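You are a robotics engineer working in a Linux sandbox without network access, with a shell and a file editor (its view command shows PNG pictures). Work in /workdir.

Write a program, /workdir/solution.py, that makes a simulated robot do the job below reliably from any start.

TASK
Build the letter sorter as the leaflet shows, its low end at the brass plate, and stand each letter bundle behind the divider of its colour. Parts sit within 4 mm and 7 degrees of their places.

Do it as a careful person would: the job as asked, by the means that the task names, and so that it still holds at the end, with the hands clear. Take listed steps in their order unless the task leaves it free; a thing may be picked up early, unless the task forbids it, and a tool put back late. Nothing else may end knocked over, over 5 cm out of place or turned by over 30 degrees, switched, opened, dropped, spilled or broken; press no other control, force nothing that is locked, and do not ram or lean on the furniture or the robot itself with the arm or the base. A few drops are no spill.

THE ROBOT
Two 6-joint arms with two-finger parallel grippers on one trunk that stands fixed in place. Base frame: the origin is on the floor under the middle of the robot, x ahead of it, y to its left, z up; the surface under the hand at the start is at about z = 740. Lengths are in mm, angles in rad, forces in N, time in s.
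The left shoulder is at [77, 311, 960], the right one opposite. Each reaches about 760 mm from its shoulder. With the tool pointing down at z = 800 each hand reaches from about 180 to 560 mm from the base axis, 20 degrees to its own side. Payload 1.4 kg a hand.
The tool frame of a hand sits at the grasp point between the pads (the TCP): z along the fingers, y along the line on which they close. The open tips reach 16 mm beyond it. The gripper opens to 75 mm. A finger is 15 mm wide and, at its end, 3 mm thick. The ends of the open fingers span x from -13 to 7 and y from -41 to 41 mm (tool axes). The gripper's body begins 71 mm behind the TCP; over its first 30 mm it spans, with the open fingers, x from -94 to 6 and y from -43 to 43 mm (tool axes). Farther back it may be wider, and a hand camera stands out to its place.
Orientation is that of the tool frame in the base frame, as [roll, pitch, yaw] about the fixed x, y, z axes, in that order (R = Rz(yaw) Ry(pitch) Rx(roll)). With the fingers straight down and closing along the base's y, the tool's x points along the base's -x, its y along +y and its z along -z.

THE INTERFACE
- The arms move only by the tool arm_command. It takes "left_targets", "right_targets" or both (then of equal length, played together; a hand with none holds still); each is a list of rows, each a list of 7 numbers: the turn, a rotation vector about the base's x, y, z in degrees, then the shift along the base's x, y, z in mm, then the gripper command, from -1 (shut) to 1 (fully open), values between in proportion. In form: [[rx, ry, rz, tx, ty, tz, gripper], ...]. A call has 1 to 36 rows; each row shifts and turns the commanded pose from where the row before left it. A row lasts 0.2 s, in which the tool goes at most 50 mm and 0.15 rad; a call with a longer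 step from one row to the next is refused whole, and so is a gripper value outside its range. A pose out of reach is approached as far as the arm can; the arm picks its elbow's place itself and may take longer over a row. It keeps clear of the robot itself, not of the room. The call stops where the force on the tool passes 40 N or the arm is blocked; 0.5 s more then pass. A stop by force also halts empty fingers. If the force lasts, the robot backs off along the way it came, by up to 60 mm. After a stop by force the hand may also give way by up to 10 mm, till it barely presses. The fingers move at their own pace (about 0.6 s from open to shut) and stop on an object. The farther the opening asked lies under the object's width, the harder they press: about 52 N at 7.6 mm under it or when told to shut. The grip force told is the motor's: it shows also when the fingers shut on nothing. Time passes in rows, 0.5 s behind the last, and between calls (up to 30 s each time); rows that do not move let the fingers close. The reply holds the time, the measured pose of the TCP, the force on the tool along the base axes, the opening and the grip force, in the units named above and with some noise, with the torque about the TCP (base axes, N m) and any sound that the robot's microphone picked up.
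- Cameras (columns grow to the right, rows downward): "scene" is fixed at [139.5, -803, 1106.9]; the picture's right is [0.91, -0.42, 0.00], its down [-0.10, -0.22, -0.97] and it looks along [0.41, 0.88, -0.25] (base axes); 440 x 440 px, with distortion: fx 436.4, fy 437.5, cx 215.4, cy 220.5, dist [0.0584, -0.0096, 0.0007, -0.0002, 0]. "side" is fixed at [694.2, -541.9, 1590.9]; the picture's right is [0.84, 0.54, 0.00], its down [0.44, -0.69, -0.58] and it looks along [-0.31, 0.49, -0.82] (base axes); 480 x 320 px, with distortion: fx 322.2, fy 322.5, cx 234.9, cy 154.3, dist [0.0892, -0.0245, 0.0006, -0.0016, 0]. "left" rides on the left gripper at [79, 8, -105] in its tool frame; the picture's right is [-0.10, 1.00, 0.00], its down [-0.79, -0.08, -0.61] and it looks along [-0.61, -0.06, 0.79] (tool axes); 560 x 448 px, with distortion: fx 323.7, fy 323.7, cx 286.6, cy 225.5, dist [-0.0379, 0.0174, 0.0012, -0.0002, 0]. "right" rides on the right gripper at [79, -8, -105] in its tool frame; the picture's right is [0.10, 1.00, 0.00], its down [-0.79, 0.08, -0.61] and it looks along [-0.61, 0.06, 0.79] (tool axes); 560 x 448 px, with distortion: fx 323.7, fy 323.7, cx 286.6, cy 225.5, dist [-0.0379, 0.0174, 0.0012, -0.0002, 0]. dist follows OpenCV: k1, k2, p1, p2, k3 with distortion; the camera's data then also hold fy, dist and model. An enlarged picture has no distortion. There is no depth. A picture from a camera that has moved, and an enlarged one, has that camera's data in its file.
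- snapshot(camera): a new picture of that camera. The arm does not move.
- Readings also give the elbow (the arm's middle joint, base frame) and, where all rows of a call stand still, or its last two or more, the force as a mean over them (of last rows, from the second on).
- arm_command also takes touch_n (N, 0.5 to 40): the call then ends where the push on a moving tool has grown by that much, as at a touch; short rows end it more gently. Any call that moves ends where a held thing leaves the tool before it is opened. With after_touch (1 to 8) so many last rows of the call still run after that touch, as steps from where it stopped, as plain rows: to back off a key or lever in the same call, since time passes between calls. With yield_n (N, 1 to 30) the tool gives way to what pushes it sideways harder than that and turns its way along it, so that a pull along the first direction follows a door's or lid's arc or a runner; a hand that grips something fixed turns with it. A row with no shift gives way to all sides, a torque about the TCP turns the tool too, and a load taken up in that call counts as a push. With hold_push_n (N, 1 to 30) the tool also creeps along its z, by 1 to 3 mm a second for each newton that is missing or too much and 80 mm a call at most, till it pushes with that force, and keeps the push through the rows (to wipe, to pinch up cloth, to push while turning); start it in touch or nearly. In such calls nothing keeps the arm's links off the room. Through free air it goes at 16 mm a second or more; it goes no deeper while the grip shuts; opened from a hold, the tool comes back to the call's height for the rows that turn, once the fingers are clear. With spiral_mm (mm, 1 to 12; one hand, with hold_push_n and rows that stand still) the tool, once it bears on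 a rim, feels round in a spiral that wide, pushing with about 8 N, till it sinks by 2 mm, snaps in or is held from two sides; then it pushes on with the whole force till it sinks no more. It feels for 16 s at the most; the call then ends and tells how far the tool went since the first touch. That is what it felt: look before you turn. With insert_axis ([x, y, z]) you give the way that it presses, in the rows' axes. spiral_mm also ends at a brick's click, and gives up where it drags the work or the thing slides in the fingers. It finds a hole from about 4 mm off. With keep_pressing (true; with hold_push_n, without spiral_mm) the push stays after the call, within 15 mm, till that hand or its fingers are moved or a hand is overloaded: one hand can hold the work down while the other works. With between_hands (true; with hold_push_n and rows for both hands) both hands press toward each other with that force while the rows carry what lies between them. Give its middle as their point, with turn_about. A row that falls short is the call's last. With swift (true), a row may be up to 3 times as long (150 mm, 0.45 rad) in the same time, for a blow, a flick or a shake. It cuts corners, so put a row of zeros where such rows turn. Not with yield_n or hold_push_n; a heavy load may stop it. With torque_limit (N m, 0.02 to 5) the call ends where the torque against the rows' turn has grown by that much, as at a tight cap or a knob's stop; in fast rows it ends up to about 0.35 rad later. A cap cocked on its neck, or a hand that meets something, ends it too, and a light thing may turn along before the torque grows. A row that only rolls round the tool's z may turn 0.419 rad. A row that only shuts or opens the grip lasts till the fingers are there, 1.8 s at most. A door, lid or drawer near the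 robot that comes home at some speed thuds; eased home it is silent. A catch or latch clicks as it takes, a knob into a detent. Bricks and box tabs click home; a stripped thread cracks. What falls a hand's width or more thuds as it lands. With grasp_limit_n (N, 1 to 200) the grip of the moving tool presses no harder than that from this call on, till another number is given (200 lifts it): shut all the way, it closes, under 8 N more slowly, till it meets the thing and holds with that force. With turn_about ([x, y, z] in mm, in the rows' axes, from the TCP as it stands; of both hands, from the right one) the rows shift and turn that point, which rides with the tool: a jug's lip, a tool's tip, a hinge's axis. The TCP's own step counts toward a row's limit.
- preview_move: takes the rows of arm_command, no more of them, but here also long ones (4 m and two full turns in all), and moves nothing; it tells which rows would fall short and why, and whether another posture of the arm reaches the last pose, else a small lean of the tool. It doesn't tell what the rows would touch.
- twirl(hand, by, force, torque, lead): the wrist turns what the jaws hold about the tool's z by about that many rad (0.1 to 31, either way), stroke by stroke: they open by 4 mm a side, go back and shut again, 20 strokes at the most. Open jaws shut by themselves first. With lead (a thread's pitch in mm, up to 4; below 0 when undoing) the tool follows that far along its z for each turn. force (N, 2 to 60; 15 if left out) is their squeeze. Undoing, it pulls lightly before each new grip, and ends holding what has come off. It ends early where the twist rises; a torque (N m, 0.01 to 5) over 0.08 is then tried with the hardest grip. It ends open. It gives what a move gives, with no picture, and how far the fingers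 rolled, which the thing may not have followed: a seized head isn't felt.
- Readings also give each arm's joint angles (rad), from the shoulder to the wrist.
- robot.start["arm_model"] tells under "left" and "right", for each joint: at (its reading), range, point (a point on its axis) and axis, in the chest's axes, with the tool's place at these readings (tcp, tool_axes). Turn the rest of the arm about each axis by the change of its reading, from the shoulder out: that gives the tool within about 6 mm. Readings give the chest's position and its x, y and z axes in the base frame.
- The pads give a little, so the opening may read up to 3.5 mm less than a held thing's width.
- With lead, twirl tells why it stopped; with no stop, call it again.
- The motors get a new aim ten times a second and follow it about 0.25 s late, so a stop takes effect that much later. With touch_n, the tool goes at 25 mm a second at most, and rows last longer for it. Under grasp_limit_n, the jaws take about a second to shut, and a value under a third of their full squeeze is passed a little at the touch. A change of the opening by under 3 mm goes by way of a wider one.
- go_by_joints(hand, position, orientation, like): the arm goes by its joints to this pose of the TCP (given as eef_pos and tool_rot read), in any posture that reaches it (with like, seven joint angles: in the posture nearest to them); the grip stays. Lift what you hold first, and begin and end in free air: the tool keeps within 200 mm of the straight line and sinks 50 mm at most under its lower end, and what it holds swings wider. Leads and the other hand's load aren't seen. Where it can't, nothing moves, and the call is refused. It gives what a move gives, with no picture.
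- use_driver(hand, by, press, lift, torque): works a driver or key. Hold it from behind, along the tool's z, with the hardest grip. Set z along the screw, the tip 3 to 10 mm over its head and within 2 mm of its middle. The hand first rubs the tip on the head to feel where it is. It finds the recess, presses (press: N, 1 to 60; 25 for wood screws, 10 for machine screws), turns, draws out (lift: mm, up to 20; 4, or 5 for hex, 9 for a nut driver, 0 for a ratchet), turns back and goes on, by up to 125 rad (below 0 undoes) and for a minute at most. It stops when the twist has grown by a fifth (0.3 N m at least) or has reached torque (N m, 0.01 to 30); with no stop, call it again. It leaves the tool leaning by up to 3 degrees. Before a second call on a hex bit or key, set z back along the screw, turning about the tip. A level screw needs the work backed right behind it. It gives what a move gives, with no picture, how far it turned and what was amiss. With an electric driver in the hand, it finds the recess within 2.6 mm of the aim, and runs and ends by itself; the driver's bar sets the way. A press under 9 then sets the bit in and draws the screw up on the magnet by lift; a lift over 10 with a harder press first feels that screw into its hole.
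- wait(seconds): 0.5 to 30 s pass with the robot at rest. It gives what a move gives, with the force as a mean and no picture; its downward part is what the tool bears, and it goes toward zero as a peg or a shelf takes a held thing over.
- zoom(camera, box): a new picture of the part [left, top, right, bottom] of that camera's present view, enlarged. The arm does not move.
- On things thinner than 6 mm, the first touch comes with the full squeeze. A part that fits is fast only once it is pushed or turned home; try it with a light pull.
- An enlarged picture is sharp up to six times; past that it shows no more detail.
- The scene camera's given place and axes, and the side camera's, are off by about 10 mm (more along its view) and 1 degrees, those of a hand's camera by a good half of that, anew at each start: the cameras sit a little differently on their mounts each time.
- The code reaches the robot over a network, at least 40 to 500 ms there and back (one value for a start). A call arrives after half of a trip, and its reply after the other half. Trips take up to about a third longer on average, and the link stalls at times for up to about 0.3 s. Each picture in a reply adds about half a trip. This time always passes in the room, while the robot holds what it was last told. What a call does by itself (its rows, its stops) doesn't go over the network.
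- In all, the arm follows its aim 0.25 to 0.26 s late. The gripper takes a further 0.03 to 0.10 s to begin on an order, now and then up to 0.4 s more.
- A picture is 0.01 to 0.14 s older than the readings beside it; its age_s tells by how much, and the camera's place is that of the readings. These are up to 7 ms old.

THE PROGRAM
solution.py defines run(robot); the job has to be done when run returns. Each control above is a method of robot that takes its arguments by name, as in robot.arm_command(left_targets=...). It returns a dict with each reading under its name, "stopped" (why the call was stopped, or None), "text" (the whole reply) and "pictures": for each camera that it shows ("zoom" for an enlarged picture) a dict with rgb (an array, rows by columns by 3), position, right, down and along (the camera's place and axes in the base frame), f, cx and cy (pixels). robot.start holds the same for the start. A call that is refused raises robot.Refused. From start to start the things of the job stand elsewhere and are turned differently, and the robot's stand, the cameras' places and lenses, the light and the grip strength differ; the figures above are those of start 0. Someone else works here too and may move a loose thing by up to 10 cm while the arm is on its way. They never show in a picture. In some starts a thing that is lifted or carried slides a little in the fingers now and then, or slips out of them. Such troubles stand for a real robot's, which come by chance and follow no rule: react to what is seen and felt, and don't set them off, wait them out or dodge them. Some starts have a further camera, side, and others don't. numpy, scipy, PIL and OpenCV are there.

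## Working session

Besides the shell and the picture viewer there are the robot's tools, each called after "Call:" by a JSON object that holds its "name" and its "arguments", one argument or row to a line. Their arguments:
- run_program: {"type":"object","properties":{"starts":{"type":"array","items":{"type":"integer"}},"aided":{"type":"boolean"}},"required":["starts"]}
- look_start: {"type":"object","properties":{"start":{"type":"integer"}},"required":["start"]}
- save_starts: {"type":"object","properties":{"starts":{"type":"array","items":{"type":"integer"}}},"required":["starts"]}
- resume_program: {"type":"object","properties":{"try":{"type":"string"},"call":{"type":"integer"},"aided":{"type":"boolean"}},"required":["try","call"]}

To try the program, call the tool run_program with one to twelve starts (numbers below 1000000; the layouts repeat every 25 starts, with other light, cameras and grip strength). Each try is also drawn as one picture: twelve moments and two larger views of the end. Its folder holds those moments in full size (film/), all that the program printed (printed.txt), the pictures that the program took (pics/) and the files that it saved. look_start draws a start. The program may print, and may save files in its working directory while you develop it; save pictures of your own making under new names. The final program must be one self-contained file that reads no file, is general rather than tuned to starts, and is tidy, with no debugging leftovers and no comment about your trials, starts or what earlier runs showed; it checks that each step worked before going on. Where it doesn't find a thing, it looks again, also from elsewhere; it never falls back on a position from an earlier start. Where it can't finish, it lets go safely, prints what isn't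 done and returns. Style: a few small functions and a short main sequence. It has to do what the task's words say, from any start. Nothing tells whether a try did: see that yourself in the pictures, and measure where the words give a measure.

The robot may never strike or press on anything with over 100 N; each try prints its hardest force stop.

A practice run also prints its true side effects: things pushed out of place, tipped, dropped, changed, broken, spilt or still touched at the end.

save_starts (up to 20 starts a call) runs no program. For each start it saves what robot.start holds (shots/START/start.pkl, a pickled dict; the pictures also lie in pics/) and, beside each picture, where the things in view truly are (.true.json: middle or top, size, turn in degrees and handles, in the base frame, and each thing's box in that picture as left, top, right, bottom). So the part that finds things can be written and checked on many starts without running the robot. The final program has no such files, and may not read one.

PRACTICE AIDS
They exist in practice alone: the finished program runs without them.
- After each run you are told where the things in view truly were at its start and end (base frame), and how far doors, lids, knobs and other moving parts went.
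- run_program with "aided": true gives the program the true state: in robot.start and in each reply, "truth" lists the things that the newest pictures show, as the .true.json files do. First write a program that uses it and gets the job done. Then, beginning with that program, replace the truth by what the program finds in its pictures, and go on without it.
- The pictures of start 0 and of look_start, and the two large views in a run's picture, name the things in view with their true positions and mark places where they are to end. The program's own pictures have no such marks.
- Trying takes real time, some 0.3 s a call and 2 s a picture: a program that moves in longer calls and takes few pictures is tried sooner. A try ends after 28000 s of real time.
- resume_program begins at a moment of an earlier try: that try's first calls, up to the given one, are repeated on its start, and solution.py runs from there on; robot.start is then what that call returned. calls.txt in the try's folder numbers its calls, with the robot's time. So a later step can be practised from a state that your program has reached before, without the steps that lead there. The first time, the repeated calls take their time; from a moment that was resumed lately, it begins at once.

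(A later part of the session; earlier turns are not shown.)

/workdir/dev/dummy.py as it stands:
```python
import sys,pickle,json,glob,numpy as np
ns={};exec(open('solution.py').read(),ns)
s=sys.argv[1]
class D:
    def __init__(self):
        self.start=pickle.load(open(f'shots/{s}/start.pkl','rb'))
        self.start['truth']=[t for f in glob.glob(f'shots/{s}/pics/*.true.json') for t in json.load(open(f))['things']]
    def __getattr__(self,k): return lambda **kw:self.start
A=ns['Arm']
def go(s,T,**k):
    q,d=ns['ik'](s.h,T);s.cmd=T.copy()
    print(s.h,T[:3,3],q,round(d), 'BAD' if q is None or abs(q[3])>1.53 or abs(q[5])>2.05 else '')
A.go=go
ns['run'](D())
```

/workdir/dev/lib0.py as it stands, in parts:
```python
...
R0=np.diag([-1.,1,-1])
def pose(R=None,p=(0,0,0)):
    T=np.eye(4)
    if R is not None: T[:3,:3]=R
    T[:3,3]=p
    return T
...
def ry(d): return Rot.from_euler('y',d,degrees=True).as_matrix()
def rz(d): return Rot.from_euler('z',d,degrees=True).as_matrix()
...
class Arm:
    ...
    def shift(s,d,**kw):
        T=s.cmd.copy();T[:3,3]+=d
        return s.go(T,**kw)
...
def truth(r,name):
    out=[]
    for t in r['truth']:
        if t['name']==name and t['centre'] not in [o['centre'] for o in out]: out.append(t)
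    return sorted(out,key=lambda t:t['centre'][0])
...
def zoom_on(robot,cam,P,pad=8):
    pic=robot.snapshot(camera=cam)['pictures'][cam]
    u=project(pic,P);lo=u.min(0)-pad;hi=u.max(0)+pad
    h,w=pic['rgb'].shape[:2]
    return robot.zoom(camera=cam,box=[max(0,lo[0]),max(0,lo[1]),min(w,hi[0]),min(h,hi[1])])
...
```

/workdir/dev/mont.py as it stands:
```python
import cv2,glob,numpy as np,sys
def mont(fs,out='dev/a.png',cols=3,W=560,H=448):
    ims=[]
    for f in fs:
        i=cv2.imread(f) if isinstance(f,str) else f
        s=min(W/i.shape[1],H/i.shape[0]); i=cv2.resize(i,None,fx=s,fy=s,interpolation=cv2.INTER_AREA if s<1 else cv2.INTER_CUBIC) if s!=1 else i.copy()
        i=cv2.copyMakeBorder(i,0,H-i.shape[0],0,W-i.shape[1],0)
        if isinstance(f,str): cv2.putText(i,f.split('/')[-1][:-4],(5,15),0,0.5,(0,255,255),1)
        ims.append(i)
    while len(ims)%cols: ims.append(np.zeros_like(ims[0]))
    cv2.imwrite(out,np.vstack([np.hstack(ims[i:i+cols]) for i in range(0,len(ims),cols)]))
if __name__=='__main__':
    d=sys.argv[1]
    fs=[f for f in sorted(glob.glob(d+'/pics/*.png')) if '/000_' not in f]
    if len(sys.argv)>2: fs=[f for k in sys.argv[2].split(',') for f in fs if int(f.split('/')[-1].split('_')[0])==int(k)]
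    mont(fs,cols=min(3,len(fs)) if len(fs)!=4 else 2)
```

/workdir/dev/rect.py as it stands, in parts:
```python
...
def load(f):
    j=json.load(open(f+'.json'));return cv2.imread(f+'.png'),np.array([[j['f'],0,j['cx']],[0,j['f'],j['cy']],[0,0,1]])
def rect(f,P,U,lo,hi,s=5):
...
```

Call:
{"name": "run_program", "arguments": {
  "starts": [10],
  "aided": true
}}

```text
start 10: the program ran to its end; ended at 28 s after 25 calls; force stops 0; side effects: none; picture: runs/007_start10/film.png
truly, at the start (base frame, mm): sorter plinth middle [451.0, 5.0, 752.0], turned -113.0 degrees; stepped rail middle [488.0, 265.0, 797.0], turned -106.0 degrees; stepped rail middle [524.0, 254.0, 797.0], turned -106.0 degrees; green divider middle [417.0, 285.0, 794.0], turned -106.0 degrees; yellow divider middle [311.0, 316.0, 794.0], turned -106.0 degrees; red divider middle [453.0, 275.0, 794.0], turned -106.0 degrees; blue divider middle [346.0, 305.0, 794.0], turned -106.0 degrees; black divider middle [382.0, 295.0, 794.0], turned -106.0 degrees; green letter bundle middle [467.0, -289.0, 793.0], turned -111.0 degrees; yellow letter bundle middle [359.0, -248.0, 793.0], turned -111.0 degrees; red letter bundle middle [522.0, -309.0, 793.0], turned -111.0 degrees; blue letter bundle middle [413.0, -268.0, 793.0], turned -111.0 degrees; board holder middle [417.0, 285.0, 751.0], turned -106.0 degrees; letter holder middle [440.0, -279.0, 753.0], turned -111.0 degrees
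truly, at the end (base frame, mm): sorter plinth middle [443.0, 8.0, 752.0], turned -113.0 degrees; stepped rail middle [488.0, 265.0, 797.0], turned -106.0 degrees; stepped rail middle [524.0, 254.0, 797.0], turned -106.0 degrees; green divider middle [417.0, 285.0, 794.0], turned -106.0 degrees; yellow divider middle [311.0, 316.0, 794.0], turned -106.0 degrees; red divider middle [453.0, 275.0, 794.0], turned -106.0 degrees; blue divider middle [346.0, 305.0, 794.0], turned -106.0 degrees; black divider middle [382.0, 295.0, 794.0], turned -106.0 degrees; green letter bundle middle [467.0, -289.0, 793.0], turned -111.0 degrees; yellow letter bundle middle [359.0, -248.0, 793.0], turned -111.0 degrees; red letter bundle middle [522.0, -309.0, 793.0], turned -111.0 degrees; blue letter bundle middle [413.0, -268.0, 793.0], turned -111.0 degrees; board holder middle [417.0, 285.0, 751.0], turned -106.0 degrees; letter holder middle [440.0, -279.0, 753.0], turned -111.0 degrees
left t 1.8 p [298.7 347.6 981.5] err [ 0.32  0.    0.09 -1.3  -2.4   1.5 ] F [0.9, 0.2, 0.8] w 74.8 
[0.7  0.9  0.77 1.35 1.8  1.09] 498.15087378572457
right t 3.6 p [432.   13.3 914.5] err [ 0.12  0.06  0.01 -0.59  0.49  2.5 ] F [1.3, 1.7, 0.2] w 75.0 
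[0.77 0.68 1.62 0.74 1.81 1.16] 397.81394190556995
right t 5.4 p [357.  -11.3 801.9] err [ 0.17  0.17  0.13 -0.82 -1.53 -0.1 ] F [-0.5, -0.4, 1.1] w 75.0 
[0.41 0.54 1.52 0.34 1.86 0.3 ] 414.4893773237351
right t 8.1 p [ 558.4 -118.9  921.5] err [-0.23 -0.09 -0.14 -1.6   1.1   1.5 ] F [-1.7, -0.2, 0.2] w 75.0 
[0.47 0.97 0.75 0.95 1.8  0.81] 499.62819924300925
right t 10.1 p [576.2 -47.5 904.1] err [-0.24 -0.12 -0.08  0.93  0.25  2.1 ] F [0.8, 0.0, 0.5] w 0.0 
[0.47 1.08 1.09 0.5  1.8  0.81] 470.45687848925934
right t 12.9 p [575.  -47.8 767.1] err [-0.28  0.03 -0.13 -0.27 -0.05  1.1 ] F [0.4, -0.6, 0.8] w 0.0 
right t 15.0 p [554.  -37.4 766.7] err [-0.67 -1.31 -0.57  6.35 -1.37  0.7 ] F [2.2, -0.6, -0.8] w 0.0 
right t 17.0 p [536.2 -24.3 774.3] err [-0.32 -3.88 -1.34 16.16  0.    8.3 ] F [2.6, -0.4, 3.8] w 0.0 
right t 19.0 p [508.2 -11.2 774.2] err [-0.01 -3.71 -1.23 15.78  1.38  8.2 ] F [1.9, 0.1, 1.8] w 0.0 
right t 21.0 p [481.8   1.8 774.2] err [ 0.18 -3.88 -1.32 16.99  2.66  8.2 ] F [2.3, -0.3, 3.5] w 0.0 
right t 22.0 p [490.7  -2.9 774. ] err [ 1.1  -0.72  0.17  2.88  7.73  8.  ] F [-4.1, -1.3, 8.2] w 0.0 
right t 23.6 p [486.7  -7.5 913.6] err [-0.02  0.35  0.15 -1.12  3.13 -2.4 ] F [0.5, -0.4, -0.8] w 0.0 
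right t 26.2 p [ 349.5 -289.6  981.7] err [-0.09 -0.11  0.03 -0.5   0.4   1.7 ] F [-0.5, 0.1, 0.2] w 75.0 
left t 27.6 p [329.5 299.1 981.3] err [ 0.21 -0.29 -0.32 -0.5  -0.9   1.3 ] F [-0.9, -0.3, -0.1] w 74.8
```

```bash
cd /workdir; d=$(ls -d runs/* | tail -1); ls $d/pics | grep png | tr '\n' ' '; python3 -c "
import sys,glob; sys.path.insert(0,'dev')
from mont import mont
f=sorted(glob.glob('$d/pics/*.png'))[6:]
mont([f[i] for i in (0,2,4,5,6,7)])"
```

```text
000_left.png 000_right.png 000_scene.png 000_side.png 001_side.png 002_scene.png 005_right.png 008_right.png 009_right.png 010_zoom.png 012_right.png 013_zoom.png 024_side.png 027_right.png 029_left.png 
```

View /workdir/dev/a.png

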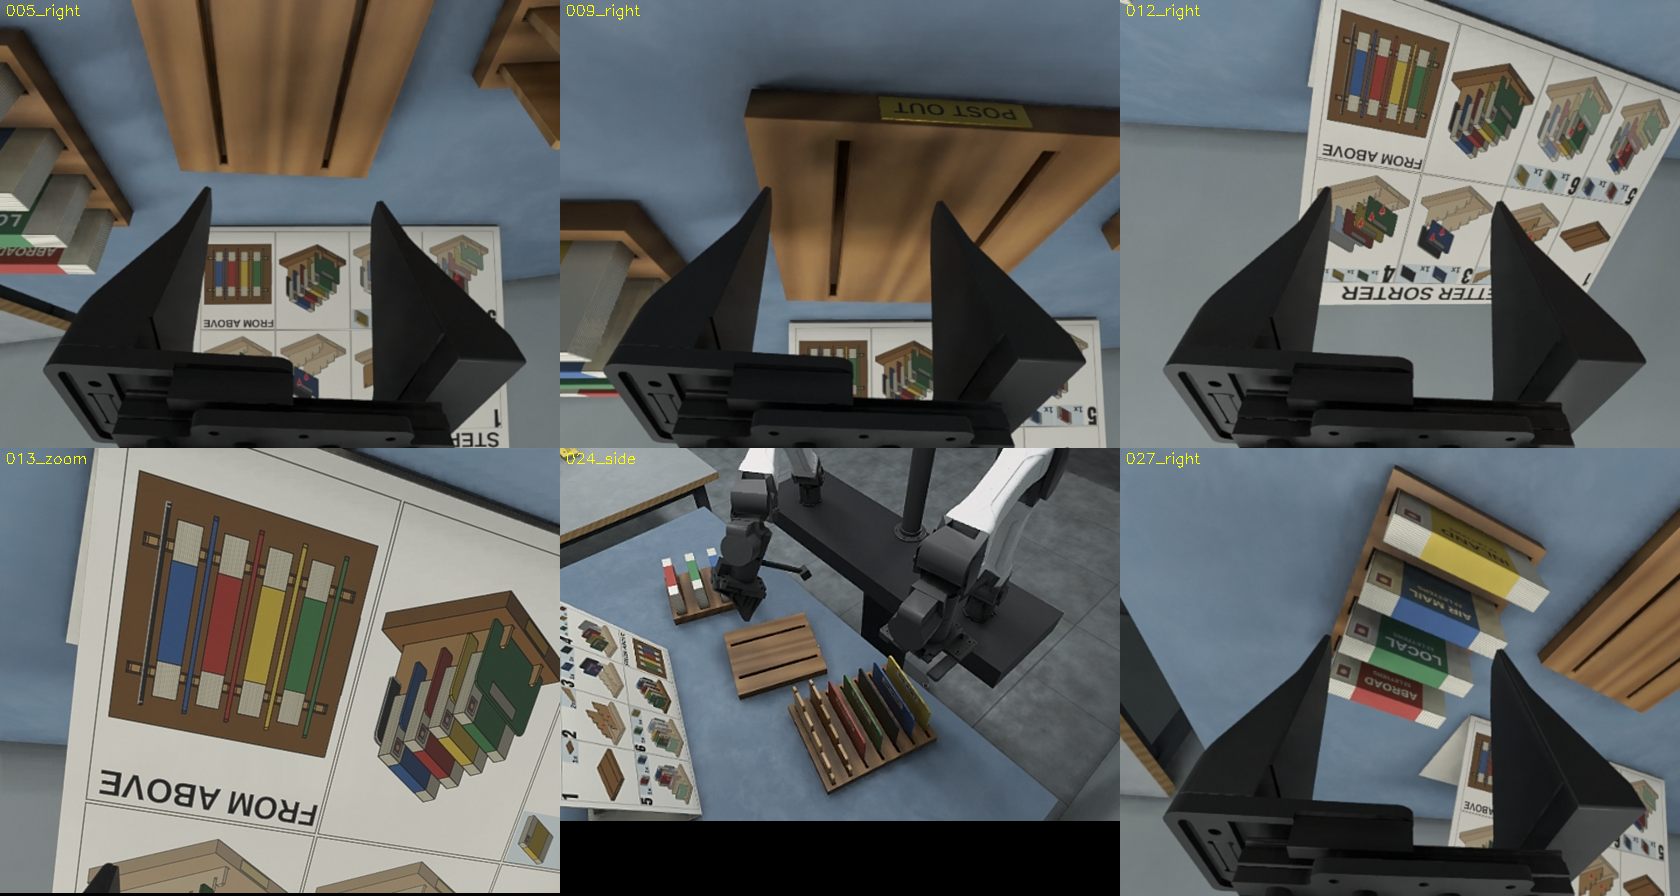

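```bash
cd /workdir; cat > dev/common.py <<'E'
import pickle,json,glob,numpy as np,cv2
def load_start(s):
    d=pickle.load(open(f'/workdir/shots/{s}/start.pkl','rb'))
    T={}
    for f in glob.glob(f'/workdir/shots/{s}/pics/*.true.json'):
        for t in json.load(open(f))['things']: T[(t['name'],tuple(t['centre']))]=t
    out={}
    for k in sorted(T):
        n=k[0]
        if n=='stepped rail': n='rail0' if 'rail0' not in out else 'rail1'
        out[n]=T[k]
    if 'board holder' not in out: out['board holder']=dict(out['green divider'],size=[206,256,22])
    return d,out
def proj(p,P):
    c=(P-p['position'])@np.array([p['right'],p['down'],p['along']]).T
    x=c[...,:2]/c[...,2:]
    if 'dist' in p:
        r2=(x**2).sum(-1,keepdims=True);k=p['dist'];x=x*(1+k[0]*r2+k[1]*r2*r2)
        x[(r2[...,0]>2)|(c[...,2]<0)]=9
    return x*p['f']+[p['cx'],p['cy']]
E
python3 - <<'E'
import sys; sys.path.insert(0,'dev')
from common import *
ims=[]
for s in range(25):
    d,T=load_start(s)
    X,Y=np.meshgrid(np.arange(850,100,-3.),np.arange(550,-550,-3.),indexing='ij')
    P=np.stack([X,Y,X*0+740],-1)
    u=proj(d['pictures']['side'],P).astype(np.float32)
    im=cv2.remap(d['pictures']['side']['rgb'][...,::-1],u[...,0],u[...,1],cv2.INTER_LINEAR)
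    im=np.clip(im*(110/im[im>0].mean()),0,255).astype(np.uint8)
    px=lambda p:(int((550-p[1])/3),int((850-p[0])/3))
    for n in ('board holder','letter holder','sorter plinth'):
        t=T[n];a=np.radians(t['yaw']);R=np.array([[np.cos(a),-np.sin(a)],[np.sin(a),np.cos(a)]])
        c=[px(R@(np.array(k)*t['size'][:2]/2)+t['centre'][:2]) for k in ((1,1),(1,-1),(-1,-1),(-1,1))]
        cv2.polylines(im,[np.array(c)],True,(0,255,0))
        if 'plinth' in n: cv2.line(im,c[1],c[2],(0,255,255),3)
    for x in (200,300,400): cv2.line(im,px((x,550)),px((x,-550)),(0,0,255))
    cv2.putText(im,str(s),(5,20),0,0.7,(0,255,255),2)
    ims.append(im)
cv2.imwrite('dev/a.png',np.vstack([np.hstack(ims[i*5:i*5+5]) for i in range(5)]))
E
```

```text
(no output)
```

View /workdir/dev/a.png

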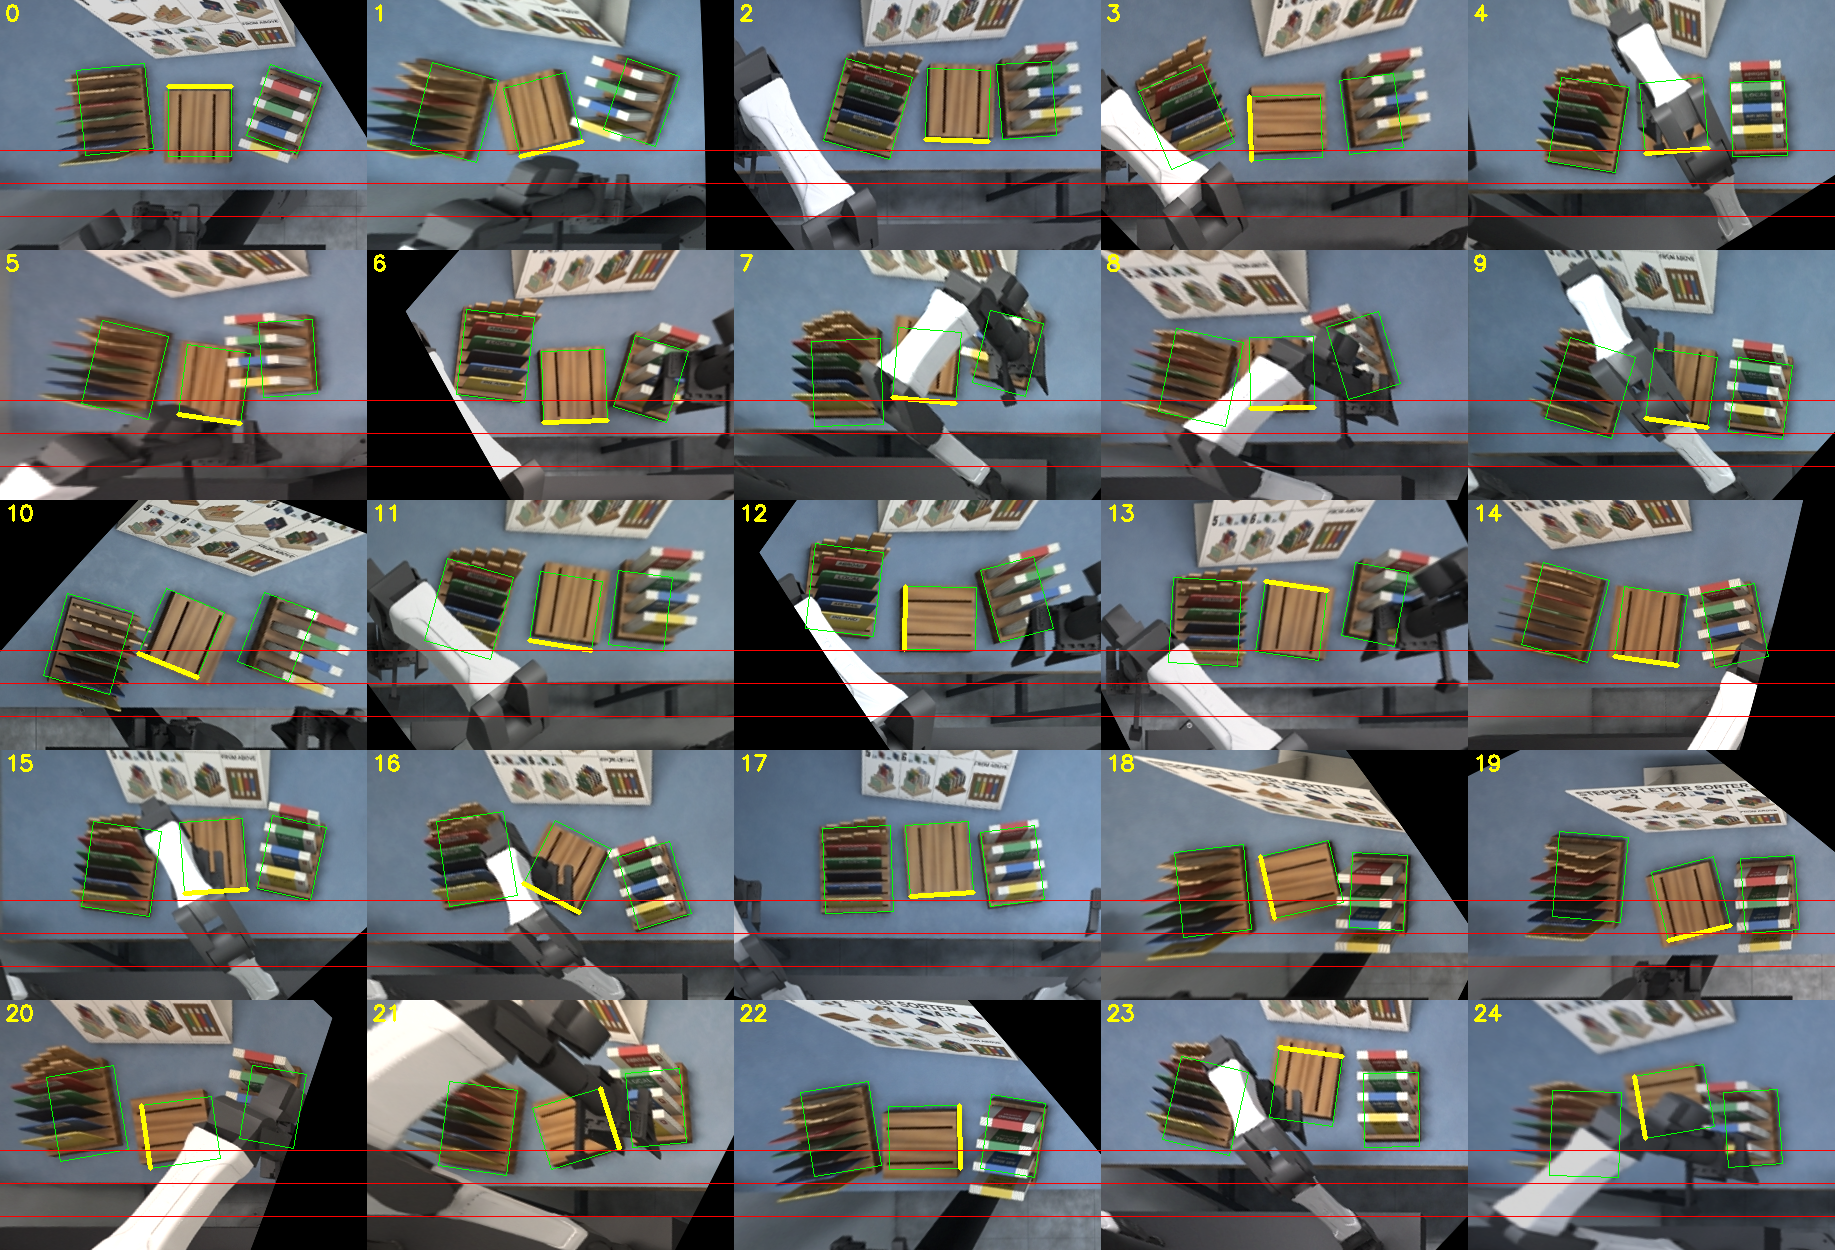

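```bash
cd /workdir; cat > dev/study.py <<'E'
import sys; sys.path.insert(0,'dev')
from common import *
from lib0 import pose,rx,ry,rz,R0,inv
def ikv(s,T):
    R=T[...,:3,:3];w=T[...,:3,3]+R@np.array([-44,0,-166.3])-[60,300*s,960]
    psi=np.arctan2(w[...,1],w[...,0]);c,n=np.cos(psi)[...,None],np.sin(psi)[...,None]
    A=R*[-1,1,-1];m0=c*A[...,0,:]+n*A[...,1,:];m1=-n*A[...,0,:]+c*A[...,1,:];m2=A[...,2,:]
    th=np.arctan2(m0[...,2],m2[...,2]);ph=-np.arcsin(m1[...,2]);ga=np.arctan2(m1[...,0],m1[...,1])
    r=np.hypot(w[...,0],w[...,1])+74*np.sin(th)-20;z=w[...,2]+74*np.cos(th);d=np.hypot(r,z)
    e=np.arccos(np.clip((d*d-264**2-252.2**2)/(2*264*252.2),-1,1))
    q2=np.arctan2(r,z)-np.arctan2(252.2*np.sin(e),264+252.2*np.cos(e));q3=e+.2402
    q4=th+np.pi-q2-q3
    return np.minimum.reduce([512-d,(1.52-q4)*200,(2.03-abs(ga))*200,(1.4-abs(ph))*200])
edge=[280,300,300,300,283,290,295,305,280,240,230,320,330,300,290,285,290,285,240,230,300,300,280,355,290]
leans=[-30,-20,-10,0,10,20,30,40,50,60]
def best(s,P,gz,gxs,up,maxlean):
    C=[(sg,l,gx) for sg in(0,180) for l in leans if l<=maxlean for gx in gxs]
    G=np.array([P@pose(rz(sg)@R0@ry(-l),[gx,0,gz(gx)]) for sg,l,gx in C])
    G2=G.copy();G2[:,2,3]+=up
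    m=np.minimum(ikv(s,G),ikv(s,G2))
    sc=np.minimum(m,10)-np.array([abs(l)*0.05+abs(gx)*.03 for _,l,gx in C])
    i=sc.argmax();return m[i],C[i]
if __name__=='__main__':
  for mode in ('45','edge'):
    print(mode)
    for st in range(25):
        d,T=load_start(st);t=T['sorter plinth'];c=np.array(t['centre'])
        x=max(c[0]-45,edge[st]+100) if mode=='45' else edge[st]+100
        x=min(x,c[0])
        P=pose(rz(t['yaw']),[x,c[1],740]);o=[]
        for sx in(-50,50): o.append(best(1,P@pose(rz(90),[sx,0,8]),lambda g:62+g*.35,(-20,20,60,-60),22,40))
        for i in (0,2,4): o.append(best(1,P@pose(None,[0,-80+40*i,24+14*i]),lambda g:84,(-45,-25,0,25,45),30,40))
        for i in (0,3): o.append(best(-1,P@pose(None,[0,-60+40*i,64+14*i]),lambda g:83,(-40,-20,0,20,40),15,40))
        print(st,int(t['yaw']),int(x-c[0]),' '.join('%4.0f(%3d,%3d)'%(m,l,gx) for m,(sg,l,gx) in o))
E
python3 dev/study.py
cat > dev/e4.py <<'E'
def run(robot):
    L=Arm(robot,'left');R=Arm(robot,'right')
    st={'truth':robot.snapshot(camera='side')['truth']+robot.snapshot(camera='scene')['truth']}
    t=truth(st,'sorter plinth')[0];c=np.array(t['centre'])
    u=rz(t['yaw']+90)@[1,0,0];v=rz(t['yaw'])@[1,0,0]
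    Rg=rz(t['yaw']+90)@R0
    p=c-u*65+v*74
    R.go(pose(Rg,p+[0,0,150]),g=48/37.5-1)
    R.go(pose(Rg,p+[0,0,36]))
    robot.snapshot(camera='right')
    R.go(pose(Rg,p+[0,0,16]),step=5)
    robot.snapshot(camera='right')
    R.shift([0,0,0],g=-1,still=4)
    for i in range(5):
        R.shift([-25,0,0],step=5)
        print(truth(robot.snapshot(camera='side'),'sorter plinth'))
    R.go(R.T,step=5)
    robot.snapshot(camera='right')
    R.shift([0,0,0],g=48/37.5-1,still=4)
    R.shift([0,0,100])
E
cat dev/lib0.py dev/e4.py > solution.py; python3 dev/dummy.py 17 | grep -E "^(left|right)" | head -3
```

```text
45
0 90 -45   13( 30,-20)   14(  0, 20)   14( 40, 25)   33( 30,  0)   18( 10,  0)   14(-10,  0)   24(  0,  0)
1 -76 -45   51(  0,-20)   29( 20,-20)   29(  0,  0)   36( 20,  0)   26( 40,  0)   12(  0,  0)  -24(-30, 40)
2 -92 -45   30( 30,-20)    6( 40,-60)   22( 30,  0)    4( 40,-45)  -53(-30,-45)   14(  0,  0)   16(-30,  0)
3 -178 -45   19( 10,-20)   64(  0,-20)   43(  0,  0)   18( 10,  0)   36( 40,  0)   20( 20,  0)   38( 10,  0)
4 -85 -45   26( 10,-20)   26( 40,-20)   11( 10,  0)   15( 30,  0)   -4( 40,-45)   12(  0,  0)   10(-20,  0)
5 -98 -45   12(  0,-20)   36( 30,-20)   10(  0,  0)   28( 30,  0)   11(-30,-45)   80(  0,  0)   26( 10,  0)
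6 -88 -45   38(  0,-20)   14( 20,-20)   14(  0,  0)   23( 20,  0)   16( 40,  0)   80(  0,  0)   11(  0,  0)
7 -95 -45   44( 10,-20)   20( 20,-20)   23(  0,  0)   24( 30,  0)   -8(-30,-45)   27(  0,  0)   21( 40,  0)
8 -89 -45   52(  0,-20)   23( 10,-20)   53(  0,  0)   16( 10,  0)   13(-20,-25)   25(  0,  0)   15( 40,  0)
9 -98 -45   22(  0,-20)   16( 20,-20)   18(  0,  0)   11( 20,  0)   10(-30,-45)   82(  0,  0)   34( 10,  0)
10 -113 -45   54(  0,-20)   26(  0,-20)   93(  0,  0)   25(  0,  0)  -15(-30, 45)   17(  0,  0)   21( 20,  0)
11 -99 -45   21( 10,-20)   37( 30,-20)   31( 10,  0)   13(-20,  0)  -39(-30,-45)   25(  0,  0)   23( 40,  0)
12 179 -45   33( 40,-20)   32( 10,-20)   18( 10,  0)   21( 30,  0)    1( 40, 45)   40( 20,  0)   47( 10,  0)
13 82 -45   10( 20,-20)   22(  0, 20)   13(-30, 25)   12(-20,  0)   12(  0,  0)   32( 30,  0)   41( 10,  0)
14 -98 -45   49(  0,-20)   33( 10,-20)   68(  0,  0)   19( 10,  0)   12(-30,  0)   24(  0,  0)   18( 30,  0)
15 -86 -45   20( 20,-20)   15( 40,-60)   11( 20,  0)   11( 40,  0)  -18(-30,-45)   24(  0,  0)    0(-30,  0)
16 -117 -45   19( 10,-20)   33( 20,-20)   38(  0,  0)    2(-30, 25)  -84(-30,  0)   18(  0,  0)   11( 20,  0)
17 -86 -45   12( 10,-20)   20( 40,-20)   33( 20,  0)   30( 40,  0)  -10(-30,-45)   11(  0,  0)    7(-30, 20)
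18 -167 -45   38( 20,-20)   23(  0,-20)   40(  0,  0)   11(-20,  0)   -2(-30, 45)   33( 10,  0)   53( 10,  0)
19 -76 -45   41(  0,-20)    1(-30,-20)   12( 10,  0)   18( 20,  0)   10( 30,  0)   49(  0,  0)   44(  0,  0)
20 -172 -45   14(  0,-20)   76(  0,-20)   69(  0,  0)   10(  0,  0)   14( 30,  0)   28( 20,  0)   39( 10,  0)
21 17 -45   33( 10, 20)   23( 20, 20)  -25(-30,-45)   12(-10,  0)   28( 10,  0)   40(  0,  0)   31( 10,  0)
22 1 -45   41(  0,-20)   29( 10, 20)   35( 30,  0)   30( 10,  0)   26(  0,  0)   57(  0,  0)   30( 20,  0)
23 82 -45   33( 40, 60)   28( 30, 20)  -93(-30, 45)  -22(-30, 45)   15(-20, 25)   -1(-30,-40)   13( 20,  0)
24 -170 -45   15( 40,-20)   25( 20,-20)   19( 20,  0)   15( 40, 25)  -37(-30, 45)   16( 20,  0)   34( 20,  0)
edge
0 90 -106   15( 10, 20)   33(  0,-20)   28( 30,  0)   18( 10,  0)   12(  0,  0)   17(  0,  0)   46(  0,  0)
1 -76 -106  102(  0,-20)   27(  0,-20)   67(  0,  0)   20(  0,  0)   20( 20,  0)   52(  0,  0)   12(-20,  0)
2 -92 -135   27( 10,-20)   23( 40,-20)   10( 10,  0)   18( 30,  0)    1( 40,-45)   89(  0,  0)   21(  0,  0)
3 -178 -68   11(  0,-20)   79(  0,-20)   61(  0,  0)   34( 10,  0)   20( 30,  0)   34( 20,  0)   11(  0,  0)
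4 -85 -120   53(  0,-20)   20( 20,-20)   19(  0,  0)   36( 20,  0)   36( 40,  0)   85(  0,  0)   17(  0,  0)
5 -98 -57   20(  0,-20)   14( 20,-20)   15(  0,  0)   36( 30,  0)    8(-30,-45)   83(  0,  0)   35( 10,  0)
6 -88 -47   40(  0,-20)   15( 20,-20)   15(  0,  0)   25( 20,  0)   18( 40,  0)   81(  0,  0)   11(  0,  0)
7 -95 -99   52(  0,-20)   23( 10,-20)   54(  0,  0)   16( 10,  0)   14(-20,-25)   60(  0,  0)   18( 20,  0)
8 -89 -102   98(  0,-20)   34(  0,-20)   85(  0,  0)   29(  0,  0)   12( 20,  0)   57(  0,  0)   13( 20,  0)
9 -98 -95   56(  0,-20)   14( 10,-20)   40(  0,  0)   13( 10,  0)   27( 40,  0)   93(  0,  0)   31(  0,  0)
10 -113 -121  113(  0,-20)   75(  0,-20)  109(  0,  0)   63(  0,  0)   13(  0,  0)   57(  0,  0)   41( 10,  0)
11 -99 -97   26(  0,-20)   36( 20,-20)   38(  0,  0)   17( 20,  0)    8(-30,-45)   58(  0,  0)   17( 20,  0)
12 179 -64   25( 30,-20)   15(  0,-20)   32( 10,  0)   32( 30,  0)    8( 40, 45)   22( 10,  0)   16(  0,  0)
13 82 -86   31( 10, 20)   23(  0,-20)   16(-20,  0)   24( 10,  0)   32(  0,  0)   13( 10,  0)   23(  0,  0)
14 -98 -82   79(  0,-20)   26(  0,-20)   87(  0,  0)   24(  0,  0)   11(-10,  0)   46(  0,  0)   18( 20,  0)
15 -86 -147   36(  0,-20)   14(-20,-20)   36( 10,  0)   19( 20,  0)   21( 40,  0)   89(  0,  0)   24(  0,  0)
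16 -117 -110   29(  0,-20)   34( 10,-20)   75(  0,  0)   26(  0,  0)  -28(-30,  0)   59(  0,  0)   31( 10,  0)
17 -86 -138   52(  0,-20)   22( 20,-20)   21(  0,  0)   35( 20,  0)   33( 40,  0)   83(  0,  0)   13(  0,  0)
18 -167 -122   26(  0,-20)   66(  0,-20)   91(  0,  0)   21(  0,  0)   17(-30,  0)   52(  0,  0)   47(  0,  0)
19 -76 -74   59(  0,-20)    8(-30,-20)   24( 10,  0)   34( 20,  0)   29( 30,  0)   39(  0,  0)   54(  0,  0)
20 -172 -53   20(  0,-20)   81(  0,-20)   75(  0,  0)   16(  0,  0)   18( 30,  0)   33( 20,  0)   44( 10,  0)
21 17 -64   11( 10,-20)   38( 20, 20)  -19(-30,-25)   22(-10,  0)   14(  0,  0)   56(  0,  0)   44( 10,  0)
22 1 -57   48(  0,-20)   12(  0, 20)   16( 20,  0)   11(  0,  0)   33(  0,  0)   62(  0,  0)   10( 10,  0)
23 82 -134   28( 30, 20)   21( 10, 20)  -10(-30, 45)   28( 40,  0)   32( 20,  0)   11( 20,  0)   16(  0,  0)
24 -170 -155   12( 10,-20)   28(  0,-20)   47(  0,  0)   14(-20,  0)    1(-30, 45)   27(  0,  0)   31(  0,  0)
right [ 463.32 -145.35  902.  ] [0.34 0.87 0.89 1.38 1.57 0.27] 489 
right [ 463.32 -145.35  788.  ] [0.34 0.96 1.19 0.99 1.57 0.27] 459 
right [ 463.32 -145.35  768.  ] [0.34 0.99 1.21 0.94 1.57 0.27] 457 
```

Call:
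{"name": "run_program", "arguments": {
  "starts": [17],
  "aided": true
}}

```text
start 17: the program ran to its end; ended at 24 s after 22 calls; force stops 0; side effects: none; picture: runs/008_start17/film.png
truly, at the start (base frame, mm): sorter plinth middle [523.0, -67.0, 752.0], turned -86.0 degrees; stepped rail middle [565.0, 181.0, 797.0], turned -88.0 degrees; stepped rail middle [602.0, 182.0, 797.0], turned -88.0 degrees; green divider middle [491.0, 178.0, 794.0], turned -88.0 degrees; yellow divider middle [380.0, 175.0, 794.0], turned -88.0 degrees; red divider middle [528.0, 180.0, 794.0], turned -88.0 degrees; blue divider middle [417.0, 176.0, 794.0], turned -88.0 degrees; black divider middle [454.0, 177.0, 794.0], turned -88.0 degrees; green letter bundle middle [530.0, -282.0, 793.0], turned -82.0 degrees; yellow letter bundle middle [416.0, -299.0, 793.0], turned -82.0 degrees; red letter bundle middle [588.0, -274.0, 793.0], turned -82.0 degrees; blue letter bundle middle [473.0, -290.0, 793.0], turned -82.0 degrees; letter holder middle [502.0, -286.0, 753.0], turned -82.0 degrees; board holder middle [491.0, 178.0, 751.0], turned -88.0 degrees
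truly, at the end (base frame, mm): sorter plinth middle [441.0, -72.0, 752.0], turned -92.0 degrees; stepped rail middle [565.0, 181.0, 797.0], turned -88.0 degrees; stepped rail middle [602.0, 182.0, 797.0], turned -88.0 degrees; green divider middle [491.0, 178.0, 794.0], turned -88.0 degrees; yellow divider middle [380.0, 175.0, 794.0], turned -88.0 degrees; red divider middle [528.0, 180.0, 794.0], turned -88.0 degrees; blue divider middle [417.0, 176.0, 794.0], turned -88.0 degrees; black divider middle [454.0, 177.0, 794.0], turned -88.0 degrees; green letter bundle middle [530.0, -282.0, 793.0], turned -82.0 degrees; yellow letter bundle middle [416.0, -299.0, 793.0], turned -82.0 degrees; red letter bundle middle [588.0, -274.0, 793.0], turned -82.0 degrees; blue letter bundle middle [473.0, -290.0, 793.0], turned -82.0 degrees; letter holder middle [502.0, -286.0, 753.0], turned -82.0 degrees; board holder middle [491.0, 178.0, 751.0], turned -88.0 degrees; sorter leaflet middle [795.0, -58.0, 873.0], turned -96.0 degrees
right t 3.2 p [ 463.5 -145.1  902.6] err [ 0.23 -0.27 -0.01  0.18  0.25  0.6 ] F [-1.9, -0.5, -0.3] w 48.0 
right t 4.6 p [ 464.2 -145.2  788.1] err [ 0.1  -0.11 -0.07  0.88  0.15  0.1 ] F [0.6, 0.2, -0.1] w 48.0 
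right t 6.4 p [ 464.2 -145.3  768.6] err [ 0.09  0.01 -0.07  0.88  0.05  0.6 ] F [-0.5, 0.5, 0.6] w 48.0 
right t 8.4 p [ 463.7 -144.3  768.6] err [ 0.27 -0.09  1.02  0.38  1.05  0.6 ] F [-0.2, 0.1, 2.2] w 41.6 
right t 10.2 p [ 457.9 -142.3  768.6] err [ 0.67 -4.6   0.74 19.58  3.05  0.6 ] F [6.1, 1.1, 4.2] w 41.3 
[{'name': 'sorter plinth', 'centre': [525.0, -71.0, 752.0], 'size': [190.0, 212.0, 24.0], 'yaw': -89.0, 'tilt': 0, 'foot_top_z': [740.0, 764.0]}]
right t 12.3 p [ 439.4 -140.9  768. ] err [ 0.69 -6.16 -1.08 26.08  4.45  0.  ] F [7.0, -0.3, 3.9] w 41.3 
[{'name': 'sorter plinth', 'centre': [510.0, -73.0, 752.0], 'size': [190.0, 212.0, 24.0], 'yaw': -91.0, 'tilt': 0, 'foot_top_z': [740.0, 764.0]}]
right t 14.4 p [ 419.  -139.9  767.9] err [ 0.78 -6.96 -1.36 30.68  5.45 -0.1 ] F [7.9, -0.4, 4.3] w 41.3 
[{'name': 'sorter plinth', 'centre': [491.0, -73.0, 752.0], 'size': [190.0, 212.0, 24.0], 'yaw': -92.0, 'tilt': 0, 'foot_top_z': [740.0, 764.0]}]
right t 16.4 p [ 393.4 -139.6  767.6] err [ 0.78 -6.78 -1.19 30.08  5.75 -0.4 ] F [8.6, 0.8, 6.8] w 41.3 
[{'name': 'sorter plinth', 'centre': [465.0, -72.0, 752.0], 'size': [190.0, 212.0, 24.0], 'yaw': -92.0, 'tilt': 0, 'foot_top_z': [740.0, 764.0]}]
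right t 18.4 p [ 368.3 -138.8  767.7] err [ 0.88 -6.84 -1.47 29.98  6.55 -0.3 ] F [7.6, -0.1, 4.2] w 41.3 
[{'name': 'sorter plinth', 'centre': [441.0, -72.0, 752.0], 'size': [190.0, 212.0, 24.0], 'yaw': -92.0, 'tilt': 0, 'foot_top_z': [740.0, 764.0]}]
right t 20.8 p [ 371.5 -138.9  768.2] err [ 0.03 -0.8  -0.17  3.2  -0.1   0.5 ] F [2.5, 0.4, 0.3] w 41.3 
right t 22.8 p [ 370.5 -140.7  768.5] err [-0.5  -0.25  0.34  2.2  -1.9   0.8 ] F [-0.9, -0.9, 0.5] w 47.5 
right t 24.2 p [ 369.  -140.3  866.8] err [-0.28 -0.13 -0.03  0.7  -1.5  -0.9 ] F [0.4, 0.3, -0.6] w 47.5
```

```bash
cd /workdir; python3 - <<'E'
import sys; sys.path.insert(0,'dev')
from rect import *
from common import *
d='runs/005_start10/pics/'
im=cv2.imread('runs/007_start10/pics/010_zoom.png')
a=rect('runs/007_start10/pics/009_right',[[-95,-106],[-95,106],[95,106],[95,-106]],[[0,0],[1,0],[1,1],[0,1]],(-100,-5),(100,102),1) if 0 else None
# leaflets
ims=[]
for s in range(25):
    dd,T=load_start(s)
    best=None
    for c in ('scene','side'):
        p=dd['pictures'][c];g=p['rgb'].astype(float)
        u=proj(p,np.array([T['sorter plinth']['centre'][0]+260,-170,800.]))
        z=np.linalg.norm(p['position']-[750,-170,800]);r=130*p['f']/z
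        M=np.array([[r/70,0,u[0]-r],[0,r/70,u[1]-r]])
        ims.append(cv2.warpAffine(p['rgb'][...,::-1],M,(140,140),flags=cv2.WARP_INVERSE_MAP|cv2.INTER_CUBIC))
m=np.vstack([np.hstack(ims[i*10:i*10+10]) for i in range(5)])
r=cv2.imread('runs/008_start17/pics/'+sorted(f for f in __import__('os').listdir('runs/008_start17/pics') if f.endswith('right.png'))[1])
r2=cv2.imread('runs/007_start10/pics/009_right.png')[100:324,200:480]
top=np.hstack([im,r[:,:],cv2.resize(r2,None,fx=2,fy=2)[:,:280]])
cv2.imwrite('dev/a.png',np.vstack([top,m]))
E
```

```text
Traceback (most recent call last):
  File "<stdin>", line 21, in <module>
ValueError: all the input array dimensions except for the concatenation axis must match exactly, but along dimension 0, the array at index 0 has size 445 and the array at index 1 has size 448
```

View /workdir/dev/a.png

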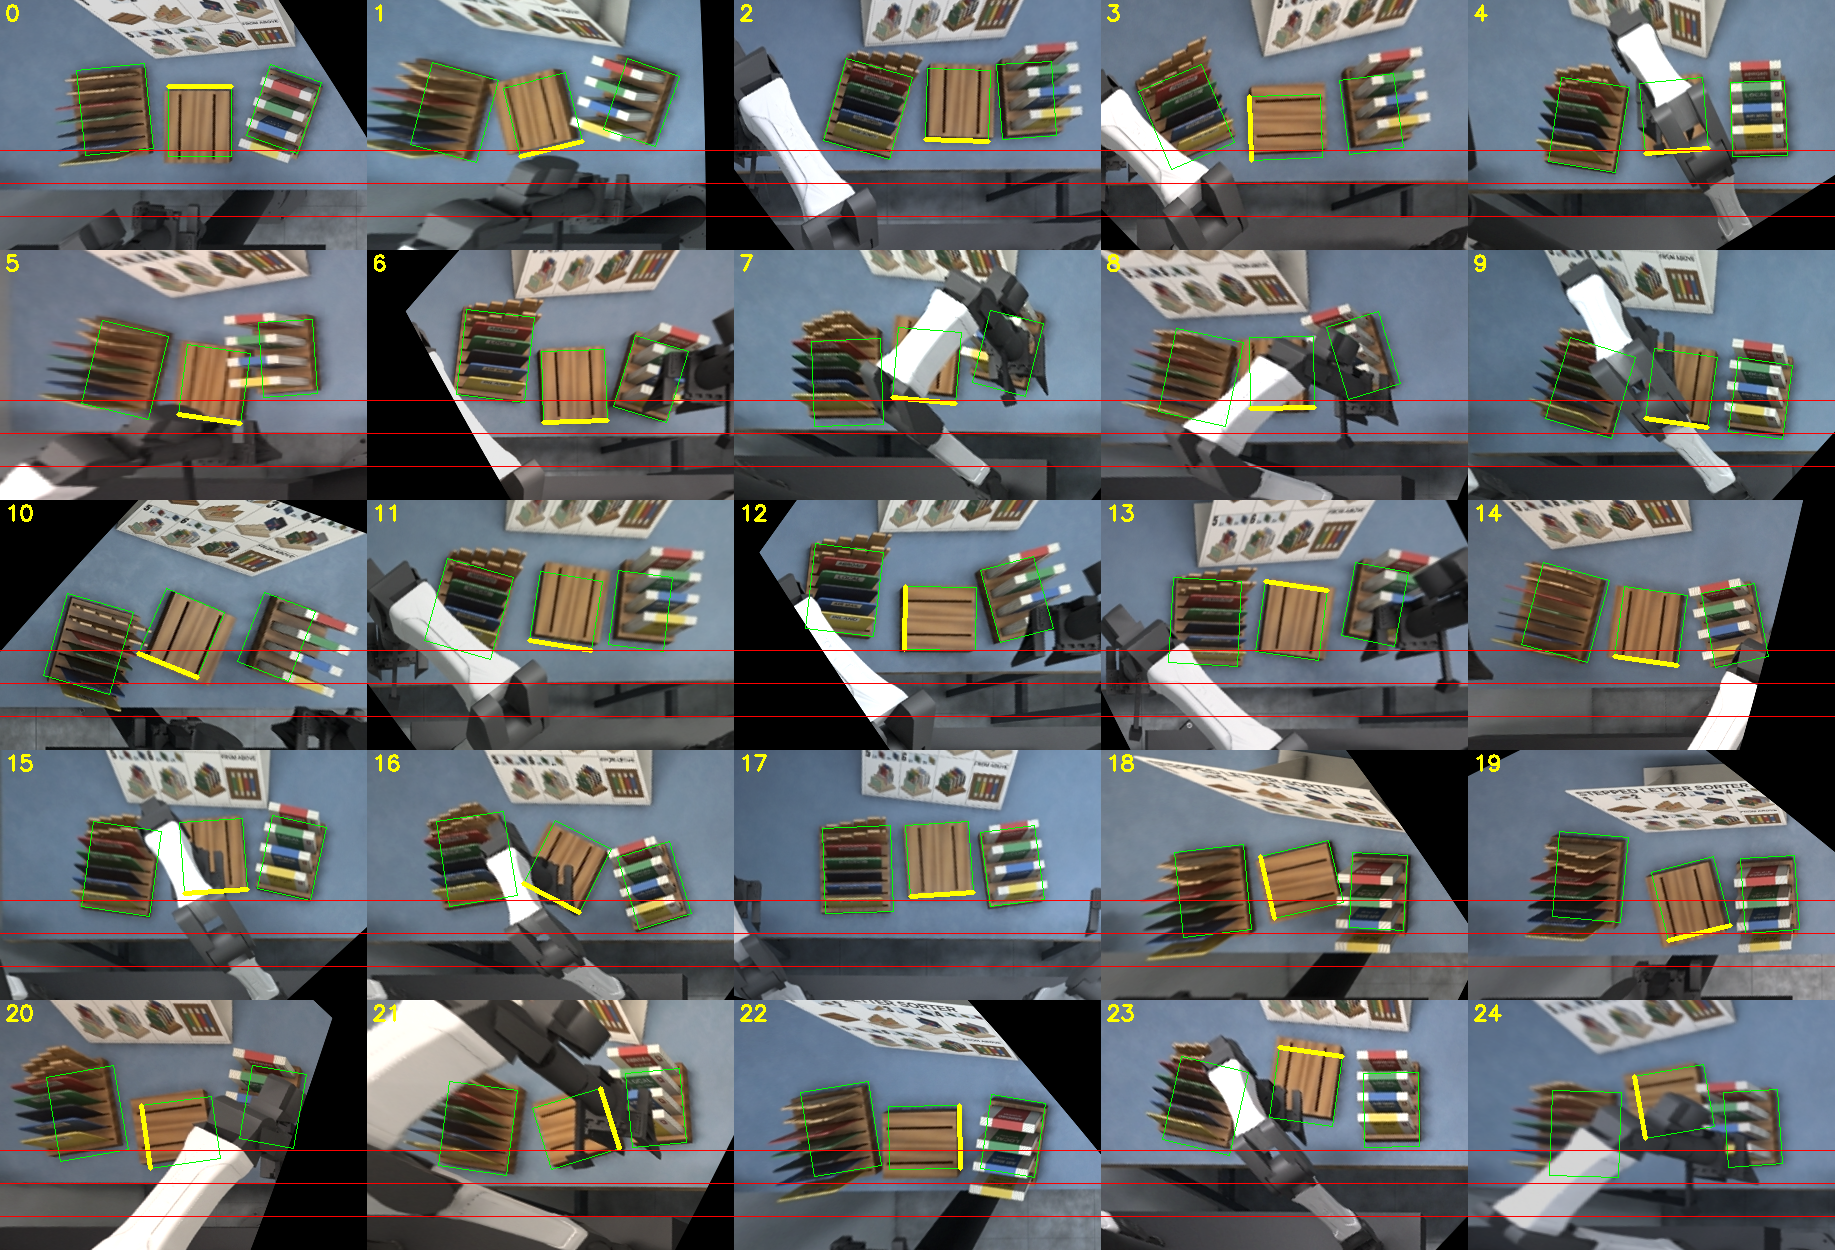

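```bash
cd /workdir; rm -f dev/a.png; python3 - <<'E'
import sys; sys.path.insert(0,'dev')
from common import *
im=cv2.resize(cv2.imread('runs/007_start10/pics/010_zoom.png'),(560,448))
ims=[]
for s in range(25):
    dd,T=load_start(s)
    for c in ('scene','side'):
        p=dd['pictures'][c]
        u=proj(p,np.array([T['sorter plinth']['centre'][0]+260,-170,800.]))
        z=np.linalg.norm(p['position']-[750,-170,800]);r=130*p['f']/z
        M=np.array([[r/70,0,u[0]-r],[0,r/70,u[1]-r]])
        ims.append(cv2.warpAffine(p['rgb'][...,::-1],M,(140,140),flags=cv2.WARP_INVERSE_MAP|cv2.INTER_CUBIC))
m=np.vstack([np.hstack(ims[i*10:i*10+10]) for i in range(5)])
r=cv2.imread(sorted(glob.glob('runs/008_start17/pics/*right.png'))[2])
r2=cv2.imread('runs/007_start10/pics/009_right.png')[100:324,210:350]
top=np.hstack([im,r,cv2.resize(r2,None,fx=2,fy=2)])
cv2.imwrite('dev/a.png',np.vstack([top,m]))
E
```

```text
(no output)
```

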